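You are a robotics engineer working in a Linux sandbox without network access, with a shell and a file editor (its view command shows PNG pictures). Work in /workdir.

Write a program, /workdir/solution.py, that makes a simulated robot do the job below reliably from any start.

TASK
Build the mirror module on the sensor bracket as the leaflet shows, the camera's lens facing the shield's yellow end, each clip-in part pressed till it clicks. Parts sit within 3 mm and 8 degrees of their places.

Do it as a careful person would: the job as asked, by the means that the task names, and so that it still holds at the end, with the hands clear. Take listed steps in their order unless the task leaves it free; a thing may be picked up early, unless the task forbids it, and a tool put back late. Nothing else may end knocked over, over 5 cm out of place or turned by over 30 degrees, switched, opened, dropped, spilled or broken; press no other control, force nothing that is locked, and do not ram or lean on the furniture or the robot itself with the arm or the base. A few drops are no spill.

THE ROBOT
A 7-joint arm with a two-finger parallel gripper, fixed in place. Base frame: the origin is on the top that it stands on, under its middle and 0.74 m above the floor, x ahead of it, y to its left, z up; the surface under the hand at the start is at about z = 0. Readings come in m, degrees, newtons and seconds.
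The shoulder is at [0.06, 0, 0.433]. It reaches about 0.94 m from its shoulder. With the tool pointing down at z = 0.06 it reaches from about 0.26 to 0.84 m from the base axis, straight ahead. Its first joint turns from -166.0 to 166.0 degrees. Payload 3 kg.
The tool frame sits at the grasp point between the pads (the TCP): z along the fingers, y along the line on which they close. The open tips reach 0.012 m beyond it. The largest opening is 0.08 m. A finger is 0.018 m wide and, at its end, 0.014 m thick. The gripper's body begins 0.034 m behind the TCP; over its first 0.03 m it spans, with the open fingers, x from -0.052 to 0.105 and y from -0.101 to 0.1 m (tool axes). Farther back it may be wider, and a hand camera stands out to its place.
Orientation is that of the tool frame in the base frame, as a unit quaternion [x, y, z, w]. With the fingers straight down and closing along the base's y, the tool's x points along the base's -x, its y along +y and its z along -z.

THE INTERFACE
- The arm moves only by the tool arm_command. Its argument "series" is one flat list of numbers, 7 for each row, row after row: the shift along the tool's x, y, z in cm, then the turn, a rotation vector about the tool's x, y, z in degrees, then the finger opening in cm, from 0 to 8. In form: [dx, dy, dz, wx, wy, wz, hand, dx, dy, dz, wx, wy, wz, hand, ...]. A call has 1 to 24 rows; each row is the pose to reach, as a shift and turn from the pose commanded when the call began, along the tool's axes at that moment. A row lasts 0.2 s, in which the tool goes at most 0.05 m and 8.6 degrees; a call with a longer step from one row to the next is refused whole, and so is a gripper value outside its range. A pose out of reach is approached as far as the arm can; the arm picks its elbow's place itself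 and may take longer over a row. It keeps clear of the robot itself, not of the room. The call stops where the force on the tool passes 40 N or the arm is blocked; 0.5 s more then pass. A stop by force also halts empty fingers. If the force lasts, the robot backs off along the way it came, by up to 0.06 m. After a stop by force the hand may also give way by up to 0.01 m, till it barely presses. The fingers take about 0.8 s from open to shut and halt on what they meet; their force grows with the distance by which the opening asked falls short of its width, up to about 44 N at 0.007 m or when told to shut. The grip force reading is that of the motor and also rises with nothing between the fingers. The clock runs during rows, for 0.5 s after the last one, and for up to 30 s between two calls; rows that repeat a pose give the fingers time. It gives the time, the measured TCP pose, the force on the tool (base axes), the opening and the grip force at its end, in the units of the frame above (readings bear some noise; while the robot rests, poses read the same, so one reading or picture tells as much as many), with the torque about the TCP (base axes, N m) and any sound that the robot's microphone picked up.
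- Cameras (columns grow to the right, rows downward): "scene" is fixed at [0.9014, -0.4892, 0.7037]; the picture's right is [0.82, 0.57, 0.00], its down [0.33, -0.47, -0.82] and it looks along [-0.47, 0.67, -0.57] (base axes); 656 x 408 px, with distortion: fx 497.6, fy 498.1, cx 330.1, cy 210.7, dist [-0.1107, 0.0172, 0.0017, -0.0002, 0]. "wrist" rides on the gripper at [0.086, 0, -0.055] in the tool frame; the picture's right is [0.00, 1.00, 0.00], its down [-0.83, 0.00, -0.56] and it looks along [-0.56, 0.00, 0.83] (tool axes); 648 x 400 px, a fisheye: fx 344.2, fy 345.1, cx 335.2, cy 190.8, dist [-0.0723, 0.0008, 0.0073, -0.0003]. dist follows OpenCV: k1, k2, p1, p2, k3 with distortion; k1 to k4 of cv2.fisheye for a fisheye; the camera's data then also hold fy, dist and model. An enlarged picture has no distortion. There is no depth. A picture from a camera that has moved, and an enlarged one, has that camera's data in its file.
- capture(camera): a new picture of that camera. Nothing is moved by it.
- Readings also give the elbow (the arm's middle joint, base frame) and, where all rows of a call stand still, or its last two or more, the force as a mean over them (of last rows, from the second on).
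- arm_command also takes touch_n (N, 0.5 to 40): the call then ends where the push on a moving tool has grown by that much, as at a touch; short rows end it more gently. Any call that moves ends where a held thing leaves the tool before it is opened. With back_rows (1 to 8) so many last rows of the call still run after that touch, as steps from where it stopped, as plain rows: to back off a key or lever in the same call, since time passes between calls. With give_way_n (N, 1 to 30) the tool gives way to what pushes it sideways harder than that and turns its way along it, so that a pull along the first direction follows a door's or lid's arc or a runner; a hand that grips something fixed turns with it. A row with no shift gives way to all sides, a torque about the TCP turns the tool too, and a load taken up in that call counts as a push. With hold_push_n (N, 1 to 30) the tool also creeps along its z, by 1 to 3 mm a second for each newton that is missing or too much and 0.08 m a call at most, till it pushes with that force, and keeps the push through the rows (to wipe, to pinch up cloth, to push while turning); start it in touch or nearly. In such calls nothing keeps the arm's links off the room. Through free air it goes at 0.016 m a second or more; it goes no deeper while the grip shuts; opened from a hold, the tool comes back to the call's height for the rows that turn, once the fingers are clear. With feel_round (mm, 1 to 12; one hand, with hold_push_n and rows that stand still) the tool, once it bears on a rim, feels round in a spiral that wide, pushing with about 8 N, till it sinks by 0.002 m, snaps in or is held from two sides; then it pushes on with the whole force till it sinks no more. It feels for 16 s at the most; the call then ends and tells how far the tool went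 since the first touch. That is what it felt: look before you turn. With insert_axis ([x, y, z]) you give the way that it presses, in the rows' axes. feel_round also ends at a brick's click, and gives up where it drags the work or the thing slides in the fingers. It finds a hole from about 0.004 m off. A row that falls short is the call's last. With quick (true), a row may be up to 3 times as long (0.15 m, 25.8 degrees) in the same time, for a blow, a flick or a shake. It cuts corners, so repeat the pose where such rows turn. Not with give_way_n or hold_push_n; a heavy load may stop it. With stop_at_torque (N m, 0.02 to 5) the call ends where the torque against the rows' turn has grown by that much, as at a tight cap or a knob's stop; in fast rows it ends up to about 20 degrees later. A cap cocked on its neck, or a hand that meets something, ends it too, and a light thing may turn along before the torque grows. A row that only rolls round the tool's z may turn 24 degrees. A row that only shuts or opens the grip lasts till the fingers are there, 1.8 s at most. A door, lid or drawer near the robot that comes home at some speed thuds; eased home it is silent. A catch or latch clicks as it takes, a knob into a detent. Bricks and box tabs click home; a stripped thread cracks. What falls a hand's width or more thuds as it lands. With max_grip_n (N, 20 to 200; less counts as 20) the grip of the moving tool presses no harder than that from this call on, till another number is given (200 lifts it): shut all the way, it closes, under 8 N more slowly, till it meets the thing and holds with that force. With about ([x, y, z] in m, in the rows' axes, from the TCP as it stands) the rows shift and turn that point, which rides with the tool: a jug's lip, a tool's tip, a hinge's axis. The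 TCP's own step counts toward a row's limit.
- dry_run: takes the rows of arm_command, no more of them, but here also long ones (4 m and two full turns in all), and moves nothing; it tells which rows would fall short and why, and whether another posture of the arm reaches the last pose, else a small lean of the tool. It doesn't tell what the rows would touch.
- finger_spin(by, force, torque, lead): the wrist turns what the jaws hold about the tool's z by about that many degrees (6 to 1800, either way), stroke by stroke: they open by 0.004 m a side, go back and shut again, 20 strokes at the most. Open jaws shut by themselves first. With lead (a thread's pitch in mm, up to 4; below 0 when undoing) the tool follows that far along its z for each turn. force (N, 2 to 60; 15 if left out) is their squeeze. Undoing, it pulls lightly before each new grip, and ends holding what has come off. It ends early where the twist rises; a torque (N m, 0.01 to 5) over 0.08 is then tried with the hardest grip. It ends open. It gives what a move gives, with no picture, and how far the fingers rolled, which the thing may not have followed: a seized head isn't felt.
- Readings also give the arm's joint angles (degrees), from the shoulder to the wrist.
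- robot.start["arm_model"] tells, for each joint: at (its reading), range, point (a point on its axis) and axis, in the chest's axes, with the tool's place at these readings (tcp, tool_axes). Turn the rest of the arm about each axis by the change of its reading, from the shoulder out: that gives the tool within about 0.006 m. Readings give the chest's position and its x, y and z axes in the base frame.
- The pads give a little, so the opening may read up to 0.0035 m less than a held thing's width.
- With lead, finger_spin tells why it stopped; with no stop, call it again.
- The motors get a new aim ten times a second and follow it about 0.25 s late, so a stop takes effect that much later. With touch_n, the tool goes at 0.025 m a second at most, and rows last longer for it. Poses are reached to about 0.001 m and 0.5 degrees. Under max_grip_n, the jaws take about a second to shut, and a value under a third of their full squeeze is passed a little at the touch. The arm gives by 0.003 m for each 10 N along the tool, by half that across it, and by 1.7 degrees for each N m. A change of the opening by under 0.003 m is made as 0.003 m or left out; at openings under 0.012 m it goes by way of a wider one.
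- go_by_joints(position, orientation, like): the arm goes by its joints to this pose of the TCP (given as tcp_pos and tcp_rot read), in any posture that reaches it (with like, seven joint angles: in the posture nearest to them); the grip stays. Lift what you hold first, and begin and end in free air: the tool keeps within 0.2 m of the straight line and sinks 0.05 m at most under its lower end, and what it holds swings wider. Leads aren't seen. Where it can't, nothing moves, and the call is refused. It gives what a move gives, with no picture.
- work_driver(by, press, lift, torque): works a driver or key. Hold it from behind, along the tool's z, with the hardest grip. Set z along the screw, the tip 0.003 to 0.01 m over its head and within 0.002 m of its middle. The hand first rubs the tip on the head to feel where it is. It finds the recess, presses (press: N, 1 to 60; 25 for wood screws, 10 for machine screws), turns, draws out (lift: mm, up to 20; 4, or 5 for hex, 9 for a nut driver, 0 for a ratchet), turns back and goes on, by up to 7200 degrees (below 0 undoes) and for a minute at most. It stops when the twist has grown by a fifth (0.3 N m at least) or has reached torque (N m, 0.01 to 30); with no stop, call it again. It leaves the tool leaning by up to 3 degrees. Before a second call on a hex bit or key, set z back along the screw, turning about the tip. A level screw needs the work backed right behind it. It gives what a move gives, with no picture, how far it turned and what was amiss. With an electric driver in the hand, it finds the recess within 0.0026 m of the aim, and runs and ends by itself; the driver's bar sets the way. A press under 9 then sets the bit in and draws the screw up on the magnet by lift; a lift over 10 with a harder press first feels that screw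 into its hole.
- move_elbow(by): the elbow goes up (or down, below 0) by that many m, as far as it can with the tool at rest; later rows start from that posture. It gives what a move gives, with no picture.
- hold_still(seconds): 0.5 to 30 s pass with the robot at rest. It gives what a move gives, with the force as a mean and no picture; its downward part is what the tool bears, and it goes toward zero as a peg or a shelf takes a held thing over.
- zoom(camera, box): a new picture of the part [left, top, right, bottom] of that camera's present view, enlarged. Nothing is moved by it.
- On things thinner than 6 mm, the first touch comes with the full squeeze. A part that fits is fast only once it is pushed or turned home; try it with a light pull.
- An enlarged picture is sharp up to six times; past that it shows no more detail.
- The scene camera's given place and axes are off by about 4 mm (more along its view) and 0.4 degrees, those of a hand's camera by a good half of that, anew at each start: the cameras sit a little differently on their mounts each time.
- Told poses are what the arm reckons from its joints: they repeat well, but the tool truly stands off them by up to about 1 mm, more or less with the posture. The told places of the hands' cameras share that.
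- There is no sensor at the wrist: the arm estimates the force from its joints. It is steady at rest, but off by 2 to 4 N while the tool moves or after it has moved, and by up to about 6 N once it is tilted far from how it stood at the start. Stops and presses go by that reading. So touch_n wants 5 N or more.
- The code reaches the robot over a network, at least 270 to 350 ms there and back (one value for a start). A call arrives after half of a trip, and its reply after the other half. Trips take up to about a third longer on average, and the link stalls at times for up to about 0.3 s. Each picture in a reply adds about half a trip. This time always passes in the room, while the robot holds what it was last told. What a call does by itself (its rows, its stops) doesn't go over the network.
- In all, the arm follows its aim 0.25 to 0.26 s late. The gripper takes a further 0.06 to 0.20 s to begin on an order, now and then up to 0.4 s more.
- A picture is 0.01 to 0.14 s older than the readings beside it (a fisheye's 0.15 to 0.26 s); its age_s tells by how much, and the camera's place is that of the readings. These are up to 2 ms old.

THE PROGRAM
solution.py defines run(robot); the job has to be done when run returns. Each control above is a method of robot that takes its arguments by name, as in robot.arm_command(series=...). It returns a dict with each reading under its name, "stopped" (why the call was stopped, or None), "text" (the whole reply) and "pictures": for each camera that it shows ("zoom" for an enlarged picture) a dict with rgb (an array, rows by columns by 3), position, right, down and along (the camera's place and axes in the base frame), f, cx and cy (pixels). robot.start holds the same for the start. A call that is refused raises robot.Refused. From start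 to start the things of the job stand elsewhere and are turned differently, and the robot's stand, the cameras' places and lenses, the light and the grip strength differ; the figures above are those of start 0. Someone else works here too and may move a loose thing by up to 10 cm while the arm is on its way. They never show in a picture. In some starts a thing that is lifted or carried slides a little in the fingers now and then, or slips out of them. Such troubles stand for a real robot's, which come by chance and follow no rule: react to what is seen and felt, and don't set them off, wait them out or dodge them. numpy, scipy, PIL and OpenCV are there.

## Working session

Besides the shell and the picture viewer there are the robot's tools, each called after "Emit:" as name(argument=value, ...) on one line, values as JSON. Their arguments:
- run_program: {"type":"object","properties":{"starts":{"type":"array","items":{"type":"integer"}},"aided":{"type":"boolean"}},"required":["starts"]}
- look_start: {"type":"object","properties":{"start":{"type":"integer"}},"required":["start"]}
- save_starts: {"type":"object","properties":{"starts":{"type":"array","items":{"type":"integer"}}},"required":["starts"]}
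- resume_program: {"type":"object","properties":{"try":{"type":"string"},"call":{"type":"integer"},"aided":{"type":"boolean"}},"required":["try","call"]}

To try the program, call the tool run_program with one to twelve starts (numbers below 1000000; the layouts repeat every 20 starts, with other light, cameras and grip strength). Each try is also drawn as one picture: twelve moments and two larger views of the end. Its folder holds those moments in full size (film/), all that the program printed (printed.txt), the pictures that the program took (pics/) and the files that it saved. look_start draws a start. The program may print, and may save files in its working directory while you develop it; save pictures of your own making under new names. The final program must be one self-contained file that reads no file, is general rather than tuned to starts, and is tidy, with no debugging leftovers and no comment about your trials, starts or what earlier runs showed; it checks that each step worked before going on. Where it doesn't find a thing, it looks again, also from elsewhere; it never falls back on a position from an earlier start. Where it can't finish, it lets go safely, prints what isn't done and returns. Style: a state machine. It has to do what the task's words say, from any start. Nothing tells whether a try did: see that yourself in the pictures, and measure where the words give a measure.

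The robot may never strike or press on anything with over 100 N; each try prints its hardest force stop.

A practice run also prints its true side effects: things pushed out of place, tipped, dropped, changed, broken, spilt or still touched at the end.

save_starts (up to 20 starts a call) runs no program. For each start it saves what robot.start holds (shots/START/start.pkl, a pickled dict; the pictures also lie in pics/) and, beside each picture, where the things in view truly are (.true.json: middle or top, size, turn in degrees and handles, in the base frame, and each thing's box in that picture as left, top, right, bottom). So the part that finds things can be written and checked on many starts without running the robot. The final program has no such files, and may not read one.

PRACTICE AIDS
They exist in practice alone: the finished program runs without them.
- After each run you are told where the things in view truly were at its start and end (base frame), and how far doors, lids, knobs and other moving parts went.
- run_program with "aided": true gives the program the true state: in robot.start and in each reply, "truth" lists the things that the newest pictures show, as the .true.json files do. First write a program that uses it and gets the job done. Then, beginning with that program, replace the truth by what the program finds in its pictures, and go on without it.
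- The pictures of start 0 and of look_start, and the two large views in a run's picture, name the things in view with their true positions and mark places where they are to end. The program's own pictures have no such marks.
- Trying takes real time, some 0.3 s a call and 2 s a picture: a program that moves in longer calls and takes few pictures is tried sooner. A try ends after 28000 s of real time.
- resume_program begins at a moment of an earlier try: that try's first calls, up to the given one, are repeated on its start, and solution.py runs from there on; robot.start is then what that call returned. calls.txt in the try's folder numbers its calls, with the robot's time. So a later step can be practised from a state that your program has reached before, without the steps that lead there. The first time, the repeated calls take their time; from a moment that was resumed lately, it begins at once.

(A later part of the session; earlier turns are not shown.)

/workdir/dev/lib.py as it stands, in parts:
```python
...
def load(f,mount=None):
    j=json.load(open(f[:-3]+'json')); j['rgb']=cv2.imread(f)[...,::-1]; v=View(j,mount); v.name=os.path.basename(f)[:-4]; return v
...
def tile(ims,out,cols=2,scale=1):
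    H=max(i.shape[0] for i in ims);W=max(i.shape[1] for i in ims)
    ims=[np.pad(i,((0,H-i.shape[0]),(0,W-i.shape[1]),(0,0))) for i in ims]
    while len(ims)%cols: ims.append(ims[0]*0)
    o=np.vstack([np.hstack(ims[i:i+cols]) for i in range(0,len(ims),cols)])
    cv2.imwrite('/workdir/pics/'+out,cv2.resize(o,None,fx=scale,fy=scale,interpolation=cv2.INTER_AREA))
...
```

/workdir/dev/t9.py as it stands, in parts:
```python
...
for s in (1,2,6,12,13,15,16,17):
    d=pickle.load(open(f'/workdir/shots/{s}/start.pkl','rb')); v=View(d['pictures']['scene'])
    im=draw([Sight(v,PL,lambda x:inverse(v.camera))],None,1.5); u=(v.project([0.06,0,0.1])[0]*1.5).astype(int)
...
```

View /workdir/start0/pics/000_scene.png

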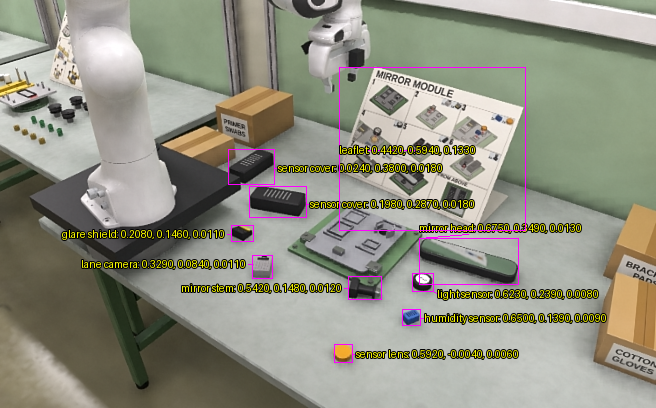

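```bash
cd /workdir && cat dev/base0.py && tail -n 90 solution.py && cat dev/t8.py && ls pics runs && python3 -c "
import pickle
d=pickle.load(open('shots/0/start.pkl','rb'))
print(d.keys()); print(d['arm_model']); print({k:v for k,v in d.items() if k not in('pictures','arm_model')})
print({k:v for k,v in d['pictures']['wrist'].items() if k!='rgb'})
L=pickle.load(open('dev/layouts.pk','rb')); print(L[0][1])
"
```

```text
import numpy as np, cv2, pickle
from scipy.spatial.transform import Rotation as Rot
def Rz(a): return Rot.from_euler('z',a,degrees=True).as_matrix()
def Ry(a): return Rot.from_euler('y',a,degrees=True).as_matrix()
def Rx(a): return Rot.from_euler('x',a,degrees=True).as_matrix()
DOWN=np.diag([-1.,1,-1])
CAM_P=np.array([0.086,0,-0.055])
class Arm:
    def __init__(s,robot):
        s.r=robot; s.upd(robot.start); s.hand=8.0
    def upd(s,r):
        s.last=r
        if 'tcp_pos' in r:
            s.p=np.array(r['tcp_pos']); s.R=Rot.from_quat(r['tcp_rot']).as_matrix(); s.q=np.array(r['joint angles'])
        return r
    def move(s,p,R,hand=None,step=0.04,turn=8.0,hold=1,**kw):
        if hand is not None: s.hand=hand
        while True:
            d=s.R.T@(np.array(p)-s.p); w=Rot.from_matrix(s.R.T@R).as_rotvec(degrees=True)
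            n=max(1,int(np.ceil(max(np.linalg.norm(d)/step,np.linalg.norm(w)/turn))))
            m=min(n,24-hold)
            rows=[[*(d*100*k/n),*(w*k/n),s.hand] for k in range(1,m+1)]
            if m==n: rows+= [rows[-1]]*hold
            r=s.upd(s.r.arm_command(series=[float(x) for row in rows for x in row],**kw))
            if m==n or r['stopped']: return r
    def zoom(s,pt,half,cam='wrist'):
        pic=s.r.capture(camera=cam)['pictures'][cam] if cam not in s.last.get('pictures',{}) else s.last['pictures'][cam]
        u,v=proj(pic,np.array([pt]))[0]
        r=s.r.zoom(camera=cam,box=[float(u-half),float(v-half),float(u+half),float(v+half)])
        return r['pictures']['zoom']
def proj(pic,P):
    Q=(P-pic['position'])@np.array([pic['right'],pic['down'],pic['along']]).T
    x=Q[:,0]/Q[:,2];y=Q[:,1]/Q[:,2]
    m=pic.get('model')
    if m=='fisheye':
        r=np.hypot(x,y)+1e-12;t=np.arctan(r);k=pic['dist']
        s=t*(1+k[0]*t**2+k[1]*t**4+k[2]*t**6+k[3]*t**8)/r;x=x*s;y=y*s
    elif m=='radial':
        k=pic['dist'];r2=x*x+y*y;s=1+k[0]*r2+k[1]*r2*r2
        x,y=x*s+2*k[2]*x*y+k[3]*(r2+2*x*x),y*s+k[2]*(r2+2*y*y)+2*k[3]*x*y
    return np.c_[pic['f']*x+pic['cx'],pic.get('fy',pic['f'])*y+pic['cy']]
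def view_pose(pt,dist,yaw,tilt=0):
    R=Rz(yaw)@DOWN@Ry(tilt)
    a=R@np.array([-0.5626,0,0.8268])
    return np.array(pt)-a*dist-R@CAM_P,R
import numpy as np, cv2, pickle
from scipy.spatial.transform import Rotation as Rot
def Rz(a): return Rot.from_euler('z',a,degrees=True).as_matrix()
def Ry(a): return Rot.from_euler('y',a,degrees=True).as_matrix()
def Rx(a): return Rot.from_euler('x',a,degrees=True).as_matrix()
DOWN=np.diag([-1.,1,-1])
CAM_P=np.array([0.086,0,-0.055])
class Arm:
    def __init__(s,robot):
        s.r=robot; s.upd(robot.start); s.hand=8.0
    def upd(s,r):
        s.last=r
        if 'tcp_pos' in r:
            s.p=np.array(r['tcp_pos']); s.R=Rot.from_quat(r['tcp_rot']).as_matrix(); s.q=np.array(r['joint angles'])
        return r
    def move(s,p,R,hand=None,step=0.04,turn=8.0,hold=1,**kw):
        if hand is not None: s.hand=hand
        while True:
            d=s.R.T@(np.array(p)-s.p); w=Rot.from_matrix(s.R.T@R).as_rotvec(degrees=True)
            n=max(1,int(np.ceil(max(np.linalg.norm(d)/step,np.linalg.norm(w)/turn))))
            m=min(n,24-hold)
            rows=[[*(d*100*k/n),*(w*k/n),s.hand] for k in range(1,m+1)]
            if m==n: rows+= [rows[-1]]*hold
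            r=s.upd(s.r.arm_command(series=[float(x) for row in rows for x in row],**kw))
            if m==n or r['stopped']: return r
    def zoom(s,pt,half,cam='wrist'):
        pic=s.r.capture(camera=cam)['pictures'][cam] if cam not in s.last.get('pictures',{}) else s.last['pictures'][cam]
        u,v=proj(pic,np.array([pt]))[0]
        r=s.r.zoom(camera=cam,box=[float(u-half),float(v-half),float(u+half),float(v+half)])
        return r['pictures']['zoom']
def proj(pic,P):
    Q=(P-pic['position'])@np.array([pic['right'],pic['down'],pic['along']]).T
    x=Q[:,0]/Q[:,2];y=Q[:,1]/Q[:,2]
    m=pic.get('model')
    if m=='fisheye':
        r=np.hypot(x,y)+1e-12;t=np.arctan(r);k=pic['dist']
        s=t*(1+k[0]*t**2+k[1]*t**4+k[2]*t**6+k[3]*t**8)/r;x=x*s;y=y*s
    elif m=='radial':
        k=pic['dist'];r2=x*x+y*y;s=1+k[0]*r2+k[1]*r2*r2
        x,y=x*s+2*k[2]*x*y+k[3]*(r2+2*x*x),y*s+k[2]*(r2+2*y*y)+2*k[3]*x*y
    return np.c_[pic['f']*x+pic['cx'],pic.get('fy',pic['f'])*y+pic['cy']]
def view_pose(pt,dist,yaw,tilt=0):
    R=Rz(yaw)@DOWN@Ry(tilt)
    a=R@np.array([-0.5626,0,0.8268])
    return np.array(pt)-a*dist-R@CAM_P,R
import re
def run(robot):
    a=Arm(robot)
    def say(tag,r):
        extra=[l for l in r['text'].split('\n') if not re.match(r"(t:|tcp_|contact_f|torque|grip_w|gripper_f|joint|elbow|chest)",l)]
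        print(tag,np.round(a.p*1000,1),r['contact_force'],r['torque'],r['grip_width'],r['gripper_force'],r['stopped'],extra)
    def jump(p,R,yaw):
        az=np.degrees(np.arctan2(p[1],p[0]-.06)); q7=(az-yaw+45+180)%360-180-45
        a.upd(robot.go_by_joints(position=[float(x) for x in p],orientation=Rot.from_matrix(R).as_quat().tolist(),like=[az,10,0,130,0,40,q7]))
    def exact(p,R):
        for _ in range(2): r=a.move(p,R,hold=1,step=0.02)
        return r
    B=np.array([440.7,274.9,22])
    jobs=[('camera',(331.4,80.5),32.5+90,21,36,(-43,-2,0),90),('shield',(208.7,146.5),-179.3-90,18.5,36,(-43,55,0),-90),
      ('hum',(650.8,139.1),-118.6+180,19.5,18,(43,-8,0),0),('lens',(592.5,-4),0,15,32,(43,48,0),0),('light',(623.4,239.1),30,15,40,(43,48,12),0),
      ('cover',(199.5,287.1),-71.1+90,30,56,(-43,25,0),90),('cover',(24,380),93,30,56,(43,25,0),90)]
    for n,xy,yaw,gz,w,seat,yaw2 in jobs:
      try:
        if n=='shield': yaw,yaw2=-179.3+90+360,90
        R=Rz(yaw)@DOWN; p=np.array([*xy,gz])/1000
        jump(p+[0.03*(n=='shield'),0.02*(n=='shield'),0.13],R,yaw); a.move(p+[0,0,0.04],R,hand=(w+14)/10)
        say(n+' at',exact(p,R)); a.hand=0
        say('shut',a.upd(robot.arm_command(series=[0,0,0,0,0,0,0])))
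        say('lift',a.move(p+[0,0,0.12],R))
        R=Rz(yaw2)@DOWN; p=(B+seat+[0,0,gz])/1000
        jump(p+[0,0,0.1],R,yaw2); hv=0.04 if n=='cover' else 0.022 if n=='lens' else 0.012
        say('hover',exact(p+[0,0,hv],R)); print('   target',p*1000)
        robot.zoom(camera='wrist',box=[135,0,535,400])
        say('touch',a.move(p-[0,0,0.003],R,step=0.003,touch_n=6,hold=0))
        for f in (8,14,20,26,30):
            r=a.upd(robot.arm_command(series=[0,0,0,0,0,0,0]*5,hold_push_n=f)); say(f'push{f}',r)
            if 'click' in r['text']: break
        a.hand=(w+6)/10
        say('open',a.upd(robot.arm_command(series=[0,0,0,0,0,0,a.hand])))
        a.move(p+[0,0,0.1],R)
        robot.zoom(camera='wrist',box=[185,50,485,350])
      except robot.Refused as e: print('REFUSED',e)
exec(open('/workdir/dev/lib.py').read())
L=pickle.load(open('/workdir/dev/layouts.pk','rb'))
ims=[]
for s,(B,th) in L.items():
    im=np.full((230,390,3),255,np.uint8)
    def px(P):
        q=apply(inverse(B),P); return np.c_[195+q[:,0]*260,125-q[:,1]*260].astype(np.int32)
    def poly(T,w,l,c,fill=False):
        p=px(apply(T,level(oblong(w,l),0))); cv2.fillPoly(im,[p],c) if fill else cv2.polylines(im,[p],True,c)
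    poly(B,.22,.224,(0,160,0)); poly(pose((-.027,.0385,0)),.346,.347,(0,0,0))
    for r in (.78,): cv2.polylines(im,[px(level(circle(r,(0.06,0),facets=80),0))],True,(200,200,200))
    cv2.circle(im,tuple(int(k) for k in px([[0.06,0,0]])[0]),4,(0,0,0),-1)
    txt=''
    for t in th:
        T=pose(t['centre'])@about_z(t['yaw']); w,l,_=t['size']
        col={'sensor lens':(0,140,255),'glare shield':(0,200,220),'humidity sensor':(255,0,0),'lane camera':(150,150,150),'mirror stem':(0,0,255),'light sensor':(200,0,200),'mirror head':(90,120,60)}.get(t['name'],(0,0,0))
        if t['name']=='mirror stem': l=.061; cv2.line(im,*[tuple(int(k) for k in p) for p in px(apply(T,[[0,0,0],[0,-.08,0]]))],(0,0,255))
        poly(T,w,l,col,t['name']!='leaflet' and 'carton' not in t['name'])
        r=np.hypot(t['centre'][0]-.06,t['centre'][1])
        if (r>.76 or r<.24) and t['name']!='leaflet' and 'carton' not in t['name']: txt+=f" {t['name']} {r:.2f} {t['centre'][:2]} {t['yaw']};"
        if t['tilt'] not in(0,93): print('TILT',s,t)
    print(s,txt)
    cv2.putText(im,str(s),(3,15),0,.5,(0,0,255)); cv2.rectangle(im,(0,0),(389,229),(0,0,0)); ims.append(im)
tile(ims,'a.png',4)
pics:
a.png
b.png
c.png
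m0.png
m12.png
m18.png
m6.png
z1.png
z2.png

runs:
002_start0
003_start0
004_start0
005_start0
006_start0
007_start0
008_start0
dict_keys(['stopped', 'text', 't', 'tcp_pos', 'tcp_rot', 'contact_force', 'torque', 'grip_width', 'gripper_force', 'joint angles', 'elbow', 'chest position', 'chest axes', 'pictures', 'arm_model'])
{'at': [64.28, 3.79, 0.75, 136.66, -0.05, 39.64, 65.14], 'range': [[-164.0, 164.0], [-99.0, 99.0], [-164.0, 164.0], [6.0, 174.0], [-164.0, 164.0], [-33.0, 179.0], [-209.0, 119.0]], 'point': [[0.06, 0.0, 0.0], [0.06, 0.0, 0.0], [0.0691, 0.0188, 0.3153], [0.1038, 0.0935, 0.3099], [0.2337, 0.3729, 0.0663], [0.2337, 0.3729, 0.0663], [0.2707, 0.4525, -0.0408]], 'axis': [[0.0, 0.0, 1.0], [-0.9009, 0.4339, 0.0], [0.0287, 0.0596, 0.9978], [-0.9065, 0.4222, 0.0009], [0.2682, 0.5775, -0.7711], [-0.9068, 0.4216, 0.0003], [-0.001, -0.0013, -1.0]], 'slides': [False, False, False, False, False, False, False], 'tcp': [0.2706, 0.4524, -0.1408], 'tool_axes': [[-1.0, 0.0013, 0.001], [0.0013, 1.0, -0.0013], [-0.001, -0.0013, -1.0]]}
{'stopped': None, 'text': 't: 0.0\ntcp_pos: [0.2707, 0.4523, 0.292]\ntcp_rot: [0.001, 1.0, -0.001, -0.001]\ncontact_force: [0.0, 0.0, 0.0]\ntorque: [0.0, 0.0, 0.0]\ngrip_width: 0.08\ngripper_force: 0.0\njoint angles: [64.3, 3.8, 0.7, 136.7, -0.1, 39.6, 65.1]\nelbow: [0.1041, 0.093, 0.743]\nchest position: [0.0001, -0.0001, 0.433]\nchest axes: [[1.0, -0.0004, 0.0], [0.0004, 1.0, 0.0], [0.0, 0.0, 1.0]]', 't': 0.0, 'tcp_pos': [0.2707, 0.4523, 0.292], 'tcp_rot': [0.001, 1.0, -0.001, -0.001], 'contact_force': [0.0, 0.0, 0.0], 'torque': [0.0, 0.0, 0.0], 'grip_width': 0.08, 'gripper_force': 0.0, 'joint angles': [64.3, 3.8, 0.7, 136.7, -0.1, 39.6, 65.1], 'elbow': [0.1041, 0.093, 0.743], 'chest position': [0.0001, -0.0001, 0.433], 'chest axes': [[1.0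, -0.0004, 0.0], [0.0004, 1.0, 0.0], [0.0, 0.0, 1.0]]}
{'position': array([0.186 , 0.4526, 0.3467]), 'right': array([ 2.e-03,  1.e+00, -2.e-04]), 'down': array([ 0.8268, -0.0015,  0.5626]), 'along': array([ 0.5626, -0.0013, -0.8268]), 'f': 344.2, 'cx': 335.2, 'cy': 190.8, 'fy': 345.1, 'dist': array([-0.0723,  0.0008,  0.0073, -0.0003]), 'model': 'fisheye', 'age_s': 0.21}
[{'name': 'sensor lens', 'centre': [0.592, -0.004, 0.006], 'size': [0.032, 0.032, 0.012], 'yaw': 158.0, 'tilt': 0, 'foot_top_z': [0.0, 0.012], 'box': [91, 258, 107, 275]}, {'name': 'glare shield', 'centre': [0.208, 0.146, 0.011], 'size': [0.036, 0.032, 0.022], 'yaw': -179.0, 'tilt': 0, 'foot_top_z': [0.0, 0.022], 'box': [64, 28, 108, 72]}, {'name': 'lane camera', 'centre': [0.329, 0.084, 0.011], 'size': [0.036, 0.05, 0.022], 'yaw': 33.0, 'tilt': 0, 'foot_top_z': [0.0, 0.022], 'box': [58, 119, 91, 162]}, {'name': 'light sensor', 'centre': [0.623, 0.239, 0.008], 'size': [0.04, 0.04, 0.016], 'yaw': -10.0, 'tilt': 0, 'foot_top_z': [0.0, 0.016], 'box': [214, 283, 223, 299]}, {'name': 'humidity sensor', 'centre': [0.65, 0.139, 0.009], 'size': [0.028, 0.018, 0.017], 'yaw': -119.0, 'tilt': 0, 'foot_top_z': [0.0, 0.017]}, {'name': 'sensor cover', 'centre': [0.198, 0.287, 0.018], 'size': [0.056, 0.13, 0.036], 'yaw': -71.0, 'tilt': 0, 'foot_top_z': [0.0, 0.036], 'box': [102, -60, 244, 96]}, {'name': 'sensor cover', 'centre': [0.024, 0.38, 0.018], 'size': [0.056, 0.13, 0.036], 'yaw': 3.0, 'tilt': 0, 'foot_top_z': [0.0, 0.036], 'box': [161, -171, 331, -92]}, {'name': 'mirror stem', 'centre': [0.542, 0.148, 0.012], 'size': [0.034, 0.026, 0.061], 'yaw': 114.0, 'tilt': 93, 'foot_top_z': [-0.002, 0.026], 'box': [127, 235, 164, 273]}, {'name': 'mirror head', 'centre': [0.675, 0.349, 0.013], 'size': [0.21, 0.056, 0.026], 'yaw':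 -170.0, 'tilt': 0, 'foot_top_z': [0.0, 0.026], 'box': [242, 273, 306, 353]}, {'name': 'leaflet', 'centre': [0.442, 0.594, 0.133], 'size': [0.42, 0.193, 0.265], 'yaw': -4.0, 'tilt': 0, 'foot_top_z': [0.0, 0.265], 'box': [352, 25, 688, 425]}]
```

```bash
cd /workdir && python3 dev/t8.py | cut -c1-260 && cat runs/008_start0/printed.txt | cut -c1-260
```

```text
0  glare shield 0.21 [0.208, 0.146] -179.0;
1  sensor cover 0.23 [0.211, 0.177] -124.0; mirror head 0.77 [0.627, -0.515] 133.0;
2  sensor lens 0.78 [0.643, -0.516] 90.0; sensor cover 0.17 [0.225, 0.014] -56.0;
3  humidity sensor 0.82 [0.871, 0.112] -113.0;
4  sensor cover 0.20 [0.255, -0.047] -130.0; sensor cover 0.20 [0.222, 0.11] -67.0; mirror stem 0.79 [0.608, -0.569] -50.0; mirror head 0.78 [0.785, -0.299] 121.0;
5 
6  sensor lens 0.80 [0.849, 0.134] 36.0; mirror head 0.82 [0.83, 0.29] -46.0;
7  sensor cover 0.22 [0.273, 0.052] 10.0;
8  mirror head 0.76 [0.763, 0.298] -88.0;
9  light sensor 0.80 [0.82, 0.262] -7.0; sensor cover 0.24 [0.167, 0.214] -4.0; mirror head 0.80 [0.783, 0.346] -180.0;
10  sensor cover 0.20 [0.244, 0.076] 33.0; mirror stem 0.83 [0.876, 0.171] 175.0;
11  mirror head 0.83 [0.813, 0.357] 72.0;
12  sensor cover 0.22 [0.187, -0.181] 28.0;
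13  sensor lens 0.24 [0.296, -0.019] 170.0; light sensor 0.15 [0.167, 0.1] -151.0; sensor cover 0.83 [0.785, 0.398] -10.0;
14  mirror head 0.81 [0.32, -0.769] -99.0;
15  light sensor 0.23 [0.282, -0.069] -87.0; humidity sensor 0.24 [0.295, -0.009] 107.0; sensor cover 0.83 [0.838, -0.279] 170.0; mirror stem 0.20 [-0.042, -0.168] 77.0;
16  lane camera 0.24 [0.259, 0.132] 69.0;
17  sensor cover 0.85 [0.758, 0.485] -150.0; mirror stem 0.18 [0.208, 0.107] -76.0;
18  glare shield 0.24 [0.282, -0.078] 103.0; humidity sensor 0.77 [0.708, -0.415] 60.0; sensor cover 0.22 [0.266, 0.062] -163.0; mirror head 0.83 [0.819, -0.34] 96.0;
19  light sensor 0.82 [0.873, 0.129] 42.0; mirror head 0.76 [0.779, 0.253] 12.0;
camera at [331.6  81.3  21.3] [-1.0, -0.3, -0.5] [0.07, -0.1, -0.1] 0.0499 0.1 None []
shut [331.8  80.8  21.2] [-1.0, -1.0, -1.0] [0.14, -0.15, -0.14] 0.0352 43.2 None ['mean force: [-0.63, -0.68, -0.5]']
lift [331.   80.6 141.3] [1.2, 0.1, -1.8] [-0.03, 0.07, -0.06] 0.0352 44.0 None []
hover [397.8 272.2  54.8] [-0.5, 1.1, -2.7] [-0.13, -0.11, -0.03] 0.0352 43.8 None []
   target [397.7 272.9  43. ]
touch [397.2 273.2  47.7] [-0.7, -0.9, -2.4] [0.09, -0.1, -0.21] 0.0352 43.6 stopped in row 5: the force on the tool changed by as much as was asked; the commanded pose now lies on the row's line, as far along as the tool got ["stopped in row 5: the force on t
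push8 [397.1 273.2  47.6] [-2.5, -2.4, 6.1] [-0.03, -0.11, -0.22] 0.0352 44.4 None ['mean force: [-3.74, -3.25, 6.53]']
push14 [396.9 273.   46.3] [-0.8, -0.8, -1.6] [-0.08, -0.02, -0.13] 0.0352 44.3 None ['mean force: [-6.08, -4.84, 12.17]']
push20 [396.8 272.7  43.2] [-5.6, -4.8, 18.2] [-0.14, 0.13, -0.03] 0.0352 44.2 None ['mean force: [-5.48, -4.59, 18.56]', 'heard: snap']
push26 [396.8 272.7  43.2] [-6.9, -5.7, 24.2] [-0.14, 0.15, -0.05] 0.0352 43.5 None ['mean force: [-7.04, -5.86, 24.84]']
push30 [396.8 272.7  43.2] [-7.5, -6.1, 27.5] [-0.15, 0.17, -0.07] 0.0352 44.4 None ['mean force: [-7.98, -6.64, 28.71]']
open [396.8 272.7  43.1] [0.2, 0.5, 0.1] [-0.14, -0.03, -0.03] 0.0422 0.1 None ['mean force: [0.12, 0.34, 0.12]']
shield at [212.2 148.7  69.8] [0.0, -0.5, -0.8] [0.1, 0.03, -0.08] 0.0502 0.0 None ["out of reach, approached as far as the arm can: row 1 (row 1: the arm would meet the robot's body; short by 0.017 m and 0.0 degrees)"]
shut [212.2 148.7  69.8] [0.2, -0.4, -0.8] [0.09, 0.06, -0.07] 0.0 30.7 None ['mean force: [0.06, -0.36, -0.83]']
lift [209.5 146.1 138.4] [-0.8, 0.3, -1.3] [-0.02, -0.16, -0.09] 0.0 30.3 None []
hover [397.7 330.4  52.5] [1.4, 0.5, -0.5] [-0.05, 0.13, -0.04] 0.0 30.3 None []
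   target [397.7 329.9  40.5]
touch [397.5 329.9  37.3] [1.3, 0.1, -2.5] [0.04, 0.04, 0.04] 0.0 30.4 None []
push8 [397.4 329.7  34.6] [0.4, 0.1, 0.0] [-0.02, 0.15, -0.04] 0.0 0.2 stopped in row 3: the force on the tool passed its limit at 40 N (the readings are from after the stop); the commanded pose is now the measured one ['mean force: [0.16, -0.91, 2.1]', 'stops
push14 [397.6 329.8  34.2] [-3.3, -3.5, 13.9] [-0.22, 0.16, -0.11] 0.0 0.2 None ['mean force: [-3.42, -3.42, 13.61]', 'stops so far: 1, the hardest at 40 N']
push20 [397.6 329.8  34.2] [-4.7, -4.7, 19.2] [-0.28, 0.17, -0.13] 0.0 0.3 None ['mean force: [-4.84, -4.87, 19.41]', 'stops so far: 1, the hardest at 40 N']
push26 [397.6 329.9  34.2] [-6.6, -6.9, 27.2] [-0.29, 0.21, -0.12] 0.0 0.1 None ['mean force: [-6.5, -6.51, 25.8]', 'stops so far: 1, the hardest at 40 N']
push30 [397.6 329.9  34.2] [-7.7, -7.5, 30.0] [-0.32, 0.21, -0.13] 0.0 0.7 None ['mean force: [-7.51, -7.49, 29.7]', 'stops so far: 1, the hardest at 40 N']
open [396.9 329.9  34.3] [-3.8, 1.3, -4.1] [-0.37, -1.55, -0.24] 0.008 0.0 None ['mean force: [-2.28, 1.1, -1.83]', 'stops so far: 1, the hardest at 40 N']
hum at [397.  329.7  34.5] [-1.7, 1.9, -2.6] [0.02, -0.14, -0.14] 0.008 0.1 stopped in row 3: the force on the tool passed its limit at 46 N (the readings are from after the stop); the commanded pose is now the measured one ['stops so far: 6, the hardest at 54
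shut [397.2 329.4  34.4] [-0.2, 0.2, -2.0] [-0.02, -0.06, -0.14] 0.0 9.5 None ['mean force: [-0.33, 0.37, -2.01]', 'stops so far: 6, the hardest at 54 N']
lift [402.2 323.   37.4] [-1.5, 0.5, -2.9] [-0.03, -0.06, -0.11] 0.0 9.4 stopped in row 3: the force on the tool passed its limit at 59 N (the readings are from after the stop); the commanded pose is now the measured one ['stops so far: 7, the hardest at 59 N'
hover [483.4 266.7  54.3] [0.2, 0.4, -2.5] [-0.07, -0.02, -0.18] 0.0 9.6 None ['stops so far: 7, the hardest at 59 N']
   target [483.7 266.9  41.5]
touch [483.7 267.2  40.1] [-0.5, -0.4, 0.2] [0.01, 0.01, -0.05] 0.0 9.5 stopped in row 6: the force on the tool changed by as much as was asked; the commanded pose now lies on the row's line, as far along as the tool got ['stops so far: 7, the hardest at 59 N'
push8 [483.7 267.2  40.1] [-3.2, -2.2, 7.7] [0.02, 0.04, -0.05] 0.0 8.9 None ['mean force: [-3.19, -2.08, 7.76]', 'stops so far: 7, the hardest at 59 N']
push14 [483.7 267.2  40.1] [-5.5, -3.7, 15.6] [-0.02, 0.1, -0.06] 0.0 9.2 None ['mean force: [-5.33, -3.45, 14.07]', 'stops so far: 7, the hardest at 59 N']
push20 [483.7 267.2  40.1] [-6.8, -4.3, 18.2] [-0.03, 0.1, -0.06] 0.0 9.4 None ['mean force: [-6.98, -4.48, 18.98]', 'stops so far: 7, the hardest at 59 N']
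push26 [483.7 267.2  40.1] [-9.5, -6.0, 26.2] [-0.05, 0.12, -0.04] 0.0 9.2 None ['mean force: [-9.31, -5.91, 25.62]', 'stops so far: 7, the hardest at 59 N']
push30 [483.7 267.2  40. ] [-11.2, -7.3, 31.6] [-0.05, 0.16, -0.04] 0.0 9.3 None ['mean force: [-10.74, -6.86, 29.95]', 'stops so far: 7, the hardest at 59 N']
open [483.7 267.6  40.3] [-0.1, 0.6, 0.0] [-0.05, -0.09, -0.06] 0.024 0.1 None ['mean force: [-1.07, 0.12, 0.0]', 'stops so far: 7, the hardest at 59 N']
lens at [592.3  -3.7  15.2] [-1.1, 0.4, -0.3] [-0.06, -0.16, -0.13] 0.0461 0.0 None ['stops so far: 7, the hardest at 59 N']
shut [592.3  -3.7  15.2] [-1.0, 0.4, -0.4] [-0.06, -0.15, -0.13] 0.0294 44.3 None ['mean force: [-0.95, 0.41, -0.43]', 'stops so far: 7, the hardest at 59 N']
lift [591.7  -4.3 134.8] [0.0, 1.2, -2.3] [-0.08, -0.05, -0.11] 0.0294 43.7 None ['stops so far: 7, the hardest at 59 N']
hover [483.6 322.8  58.9] [0.4, -0.5, -0.7] [0.16, -0.04, -0.07] 0.0294 44.4 None ['stops so far: 7, the hardest at 59 N']
   target [483.7 322.9  37. ]
touch [483.9 323.1  37.3] [0.1, -0.7, -0.1] [0.04, 0.07, 0.04] 0.0294 43.8 stopped in row 9: the force on the tool changed by as much as was asked; the commanded pose now lies on the row's line, as far along as the tool got ['stops so far: 7, the hardest at 59
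push8 [484.  323.2  37.1] [-2.7, -2.4, 7.3] [-0.08, 0.14, 0.03] 0.0294 44.4 None ['mean force: [-2.67, -2.54, 7.41]', 'stops so far: 7, the hardest at 59 N']
push14 [484.1 323.3  37. ] [-4.3, -3.6, 12.1] [-0.11, 0.19, 0.03] 0.0294 43.6 None ['mean force: [-4.55, -3.74, 12.92]', 'stops so far: 7, the hardest at 59 N']
push20 [484.1 323.3  36.9] [-6.8, -5.2, 19.8] [-0.18, 0.23, 0.03] 0.0294 44.7 None ['mean force: [-6.76, -5.23, 19.35]', 'stops so far: 7, the hardest at 59 N']
push26 [484.1 323.4  36.8] [-8.8, -6.7, 25.2] [-0.18, 0.23, 0.03] 0.0294 43.9 None ['mean force: [-8.84, -6.75, 25.15]', 'stops so far: 7, the hardest at 59 N']
push30 [484.1 323.4  36.8] [-9.8, -7.3, 27.8] [-0.21, 0.24, 0.03] 0.0294 43.9 None ['mean force: [-10.19, -7.72, 29.13]', 'stops so far: 7, the hardest at 59 N']
open [484.  323.1  37.1] [0.7, 0.0, -1.1] [-0.03, -0.06, 0.01] 0.0378 0.1 None ['mean force: [0.55, -0.26, -0.93]', 'stops so far: 7, the hardest at 59 N']
light at [623.5 239.4  15.2] [0.8, -0.2, -0.7] [0.06, 0.07, -0.06] 0.0538 0.1 None ['stops so far: 7, the hardest at 59 N']
shut [623.5 239.1  15. ] [0.2, 0.1, 0.3] [0.02, 0.06, -0.08] 0.0387 44.0 None ['mean force: [0.68, -0.15, -0.34]', 'stops so far: 7, the hardest at 59 N']
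lift [623.7 238.8 135.3] [-0.7, -0.2, -1.0] [0.03, -0.15, -0.04] 0.0387 43.6 None ['stops so far: 7, the hardest at 59 N']
hover [483.4 323.9  60.7] [-0.5, -0.2, -2.5] [0.08, -0.08, -0.05] 0.0387 43.8 None ['stops so far: 7, the hardest at 59 N']
   target [483.7 322.9  49. ]
touch [483.6 322.7  50.3] [0.4, -0.2, -1.8] [-0.16, 0.1, -0.06] 0.0387 44.3 stopped in row 5: the force on the tool changed by as much as was asked; the commanded pose now lies on the row's line, as far along as the tool got ['stops so far: 7, the hardest at 5
push8 [483.9 322.8  50.1] [-3.4, -2.7, 8.6] [-0.18, 0.06, -0.06] 0.0387 44.2 None ['mean force: [-2.88, -2.42, 7.61]', 'stops so far: 7, the hardest at 59 N']
push14 [483.9 322.8  50. ] [-5.0, -4.0, 13.5] [-0.18, 0.08, -0.05] 0.0387 43.6 None ['mean force: [-4.85, -3.87, 13.07]', 'stops so far: 7, the hardest at 59 N']
push20 [483.5 322.5  49.1] [-9.1, -5.7, 20.8] [-0.18, 0.11, 0.0] 0.0387 43.7 None ['mean force: [-7.9, -5.11, 19.24]', 'heard: snap', 'stops so far: 7, the hardest at 59 N']
push26 [483.4 322.5  49.1] [-11.1, -7.3, 25.8] [-0.16, 0.11, 0.0] 0.0387 44.0 None ['mean force: [-10.8, -7.16, 25.42]', 'stops so far: 7, the hardest at 59 N']
push30 [483.4 322.5  49.1] [-12.5, -9.1, 30.9] [-0.1, 0.14, 0.04] 0.0387 44.0 None ['mean force: [-12.12, -8.72, 29.73]', 'stops so far: 7, the hardest at 59 N']
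open [483.4 322.4  49. ] [0.5, 1.2, -1.2] [-0.11, 0.09, -0.02] 0.0458 0.1 None ['mean force: [0.51, 1.13, -1.2]', 'stops so far: 7, the hardest at 59 N']
cover at [199.6 287.   29.3] [0.6, 0.3, -1.4] [0.04, -0.02, -0.08] 0.0698 0.1 None ['stops so far: 7, the hardest at 59 N']
shut [199.6 287.1  29.3] [0.9, 0.3, -1.2] [0.05, -0.05, -0.11] 0.0554 43.3 None ['mean force: [0.66, 0.33, -1.36]', 'stops so far: 7, the hardest at 59 N']
lift [200.  287.1 150.4] [-0.1, 1.0, -2.2] [0.06, -0.14, -0.05] 0.0554 43.6 None ['stops so far: 7, the hardest at 59 N']
hover [397.3 300.1  91.9] [0.1, -1.1, -1.1] [0.14, 0.04, -0.05] 0.0554 43.4 None ['stops so far: 7, the hardest at 59 N']
   target [397.7 299.9  52. ]
touch [398.1 299.7  56.9] [-0.4, 1.0, -0.6] [-0.07, 0.04, -0.09] 0.0554 43.4 stopped in row 15: the force on the tool changed by as much as was asked; the commanded pose now lies on the row's line, as far along as the tool got ['stops so far: 7, the hardest at
push8 [396.8 300.6  52.4] [-3.5, 2.9, 4.6] [0.03, 0.13, -0.28] 0.0554 43.8 None ['mean force: [-2.56, 2.71, 3.44]', 'stops so far: 7, the hardest at 59 N']
push14 [396.9 300.5  52.2] [-5.1, 1.2, 13.5] [0.01, 0.29, -0.31] 0.0554 43.9 None ['mean force: [-5.15, 1.27, 12.95]', 'stops so far: 7, the hardest at 59 N']
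push20 [396.6 301.2  51.3] [-2.3, -2.5, 21.3] [-0.1, 0.1, -0.39] 0.0554 44.2 None ['mean force: [-6.76, -0.13, 18.54]', 'heard: snap', 'stops so far: 7, the hardest at 59 N']
push26 [396.6 301.2  50.9] [-11.5, 0.0, 24.8] [0.0, 0.76, -0.29] 0.0554 44.0 None ['mean force: [-8.78, -1.79, 23.99]', 'stops so far: 7, the hardest at 59 N']
push30 [396.8 301.   50.4] [-6.4, -4.2, 30.6] [-0.12, 0.03, -0.4] 0.0554 43.9 None ['mean force: [-8.83, -2.4, 29.75]', 'stops so far: 7, the hardest at 59 N']
open [396.7 300.9  50.2] [0.0, -0.2, -1.6] [-0.04, -0.06, -0.09] 0.0624 0.1 None ['mean force: [0.5, 0.04, -1.16]', 'stops so far: 7, the hardest at 59 N']
cover at [ 24.  380.   30.1] [0.1, -1.4, -1.3] [0.15, -0.07, -0.09] 0.0704 0.1 None ['stops so far: 7, the hardest at 59 N']
shut [ 24.1 380.1  30.1] [0.7, -1.7, 0.9] [0.13, -0.07, -0.1] 0.0554 44.2 None ['mean force: [0.03, -1.33, -1.12]', 'stops so far: 7, the hardest at 59 N']
lift [ 23.9 380.5 149.6] [0.5, -0.4, -1.7] [0.15, 0.01, -0.06] 0.0554 43.9 None ['stops so far: 7, the hardest at 59 N']
hover [484.2 299.9  92.1] [1.2, -0.3, -2.6] [0.0, 0.22, 0.01] 0.0554 43.9 None ['stops so far: 7, the hardest at 59 N']
   target [483.7 299.9  52. ]
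touch [483.8 300.5  57. ] [-0.2, -1.0, -0.6] [0.06, 0.01, -0.05] 0.0554 44.1 stopped in row 14: the force on the tool changed by as much as was asked; the commanded pose now lies on the row's line, as far along as the tool got ['stops so far: 7, the hardest at
push8 [483.7 300.4  56.8] [-2.9, -2.3, 6.2] [-0.17, 0.18, -0.09] 0.0554 44.3 None ['mean force: [-2.79, -2.71, 6.88]', 'stops so far: 7, the hardest at 59 N']
push14 [482.8 299.7  52.1] [-5.8, -5.2, 12.1] [-0.48, -0.3, -0.18] 0.0554 43.8 None ['mean force: [-5.3, -2.95, 10.99]', 'heard: snap', 'stops so far: 7, the hardest at 59 N']
push20 [482.8 299.8  52.1] [-8.8, -7.7, 18.3] [-0.27, -0.33, -0.05] 0.0554 43.7 None ['mean force: [-9.14, -6.46, 18.89]', 'stops so far: 7, the hardest at 59 N']
push26 [482.8 299.8  52. ] [-11.7, -7.9, 27.3] [0.21, 0.2, 0.1] 0.0554 44.4 None ['mean force: [-11.17, -8.59, 25.54]', 'stops so far: 7, the hardest at 59 N']
push30 [482.8 299.8  52. ] [-11.9, -8.2, 28.5] [-0.21, 0.05, 0.06] 0.0554 43.9 None ['mean force: [-12.26, -9.28, 28.95]', 'stops so far: 7, the hardest at 59 N']
open [482.7 299.8  51.9] [-1.2, -0.3, -2.0] [-0.03, -0.03, 0.02] 0.0624 0.0 None ['mean force: [-0.93, -0.16, -1.8]', 'stops so far: 7, the hardest at 59 N']
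```

View /workdir/pics/a.png

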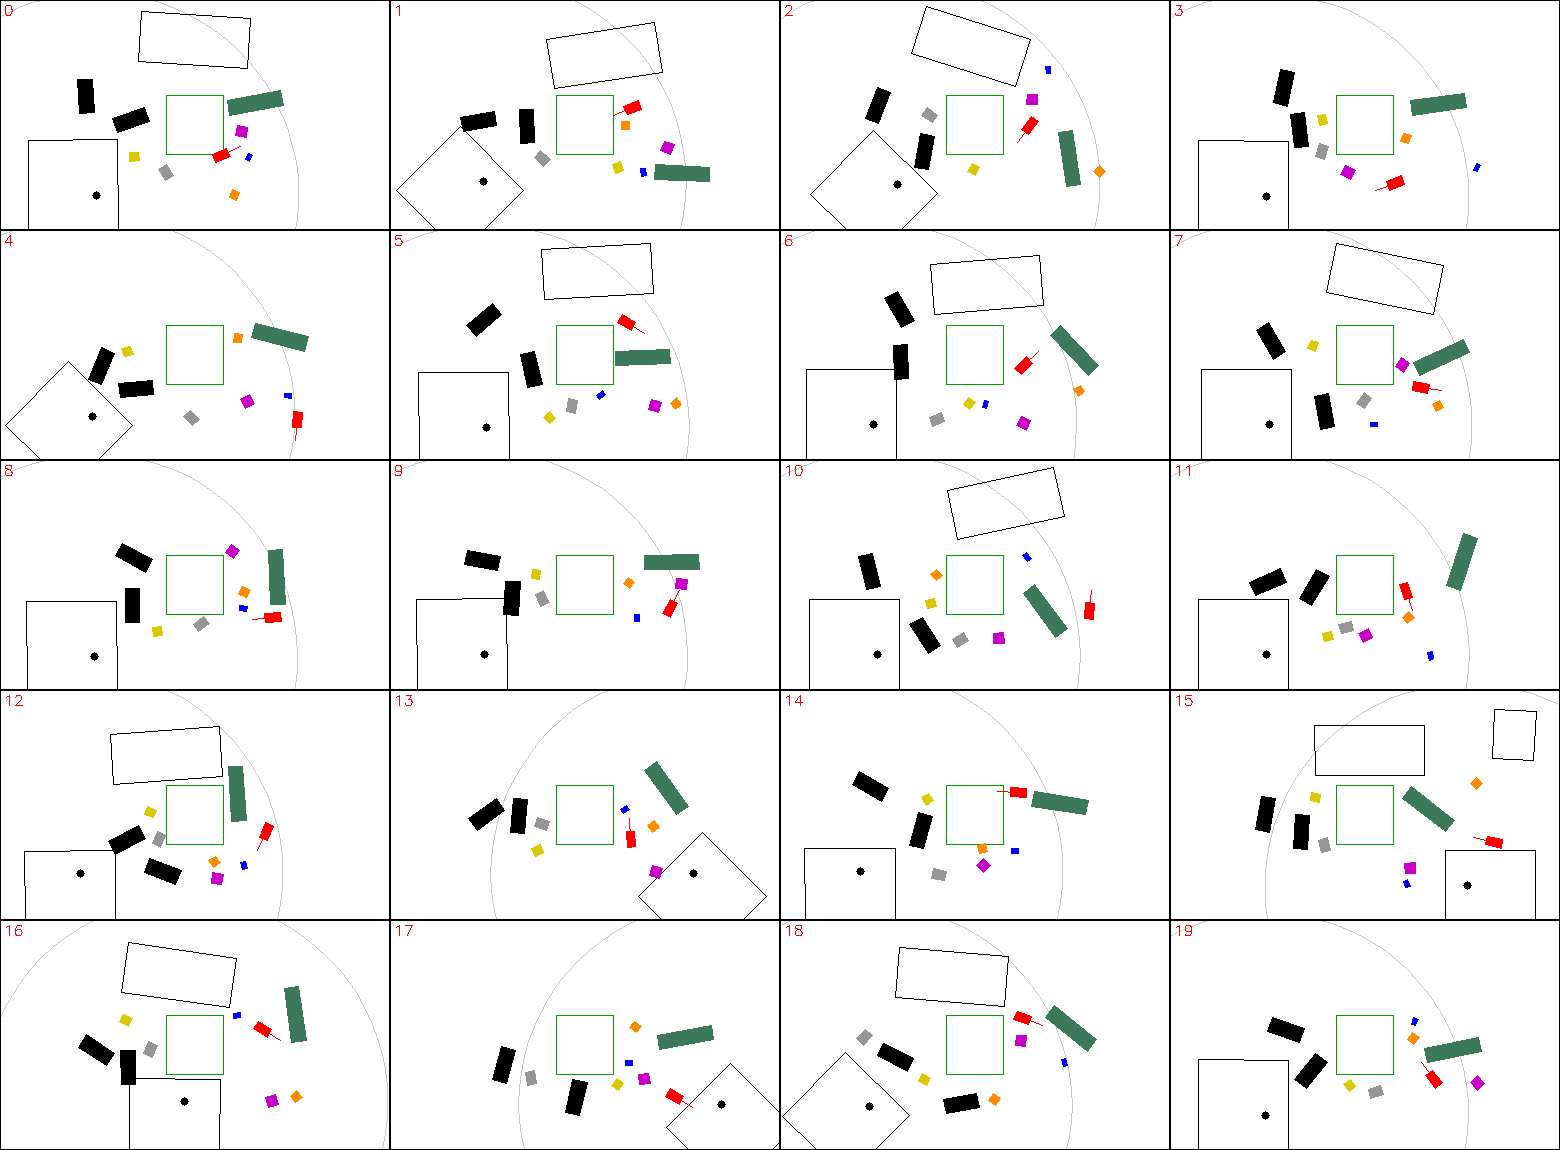

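```bash
cd /workdir && cat > dev/t10.py <<'EOF'
exec(open('/workdir/dev/lib.py').read())
ims=[]
for s in range(20):
    d=pickle.load(open(f'/workdir/shots/{s}/start.pkl','rb'))
    im=d['pictures']['wrist']['rgb'][...,::-1].copy(); cv2.putText(im,str(s),(5,30),0,1,(0,0,255),2); ims.append(im)
tile(ims,'a.png',4,0.62)
ims=[]
for s in range(20):
    d=pickle.load(open(f'/workdir/shots/{s}/start.pkl','rb'))
    im=d['pictures']['scene']['rgb'][...,::-1].copy(); cv2.putText(im,str(s),(5,30),0,1,(0,0,255),2); ims.append(im)
    print(s,d['tcp_pos'],d['joint angles'],d['pictures']['scene']['position'],d['chest position'])
tile(ims,'b.png',4,0.62)
EOF
python3 dev/t10.py
```

```text
0 [0.2707, 0.4523, 0.292] [64.3, 3.8, 0.7, 136.7, -0.1, 39.6, 65.1] [ 0.901 -0.489  0.704] [0.0001, -0.0001, 0.433]
1 [0.4242, 0.0642, 0.3518] [8.6, -25.0, 1.4, 157.0, 0.8, 48.0, 9.4] [ 0.631 -0.858  0.855] [0.0, -0.0002, 0.433]
2 [0.3949, 0.1519, 0.3544] [22.9, -25.8, 1.6, 157.1, 0.9, 48.6, 23.7] [ 0.193 -0.721  0.916] [0.0001, 0.0, 0.4332]
3 [0.4824, 0.0423, 0.3569] [4.0, -15.3, 1.7, 147.3, 0.6, 48.0, 5.3] [ 1.257 -0.03   1.242] [0.0, 0.0001, 0.4327]
4 [0.2776, -0.4644, 0.2789] [-64.6, 7.3, -0.3, 134.4, 0.0, 38.3, -64.9] [ 0.432 -1.013  0.766] [0.0, -0.0, 0.4329]
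5 [0.4551, 0.183, 0.2646] [24.1, -1.9, 0.8, 149.5, 0.1, 32.4, 24.9] [ 1.172 -0.585  0.954] [0.0, -0.0, 0.4332]
6 [0.3765, 0.2834, 0.2578] [39.9, -2.5, 1.9, 151.7, 0.1, 30.6, 41.7] [ 1.213 -0.016  0.813] [-0.0, -0.0, 0.4329]
7 [0.4848, 0.2791, 0.2659] [33.4, 8.3, -0.1, 135.5, 0.0, 36.3, 33.4] [ 0.975 -0.222  0.857] [0.0001, 0.0, 0.4329]
8 [0.4723, -0.0647, 0.3195] [6.3, -12.8, -15.6, 150.8, -5.1, 41.6, -5.1] [ 0.998 -0.138  0.786] [-0.0, 0.0002, 0.4331]
9 [0.5116, -0.0974, 0.3197] [33.5, -7.2, -45.8, 142.6, -7.6, 42.8, -6.6] [ 1.415 -0.466  0.833] [-0.0001, -0.0, 0.4331]
10 [0.5219, 0.1962, 0.2779] [21.6, 5.8, 1.5, 136.6, -0.3, 37.5, 23.3] [1.216 0.246 0.706] [-0.0003, 0.0, 0.4329]
11 [0.4807, 0.0646, 0.2912] [6.2, -7.2, 2.6, 150.5, 0.6, 36.7, 8.4] [ 1.392 -0.792  1.397] [-0.0001, 0.0001, 0.433]
12 [0.1541, -0.3706, 0.3061] [-75.1, -16.7, -0.7, 157.6, -0.2, 39.1, -75.6] [-0.184 -0.991  0.765] [-0.0001, -0.0, 0.4328]
13 [0.3074, 0.3753, 0.3191] [52.7, -7.0, 3.9, 145.0, 0.7, 42.0, 56.1] [0.718 0.914 0.795] [-0.0001, -0.0, 0.433]
14 [0.102, -0.3659, 0.3354] [-82.6, -23.3, -0.9, 158.4, -0.6, 45.0, -83.2] [-0.405 -1.078  0.701] [0.0002, -0.0, 0.433]
15 [0.2516, -0.4714, 0.2542] [-66.0, 9.8, -1.8, 135.7, 0.6, 34.5, -68.3] [1.113 0.035 0.841] [0.0, -0.0001, 0.4331]
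16 [0.4846, 0.0194, 0.3291] [0.4, -12.2, 2.2, 148.9, 0.7, 43.2, 2.1] [-0.487  1.727  1.478] [-0.0002, 0.0001, 0.4329]
17 [0.2468, 0.3364, 0.3141] [58.9, -17.4, 2.2, 156.8, 1.0, 40.5, 60.3] [0.739 0.971 1.217] [0.0001, -0.0001, 0.4329]
18 [0.438, 0.1717, 0.3597] [22.9, -17.3, 1.5, 148.8, 0.6, 48.5, 24.0] [ 0.599 -0.983  0.849] [-0.0003, 0.0, 0.433]
19 [0.4707, -0.118, 0.3127] [22.2, -12.5, -39.2, 149.2, -11.9, 41.1, -7.2] [ 1.22  -0.002  0.684] [0.0, -0.0, 0.433]
```

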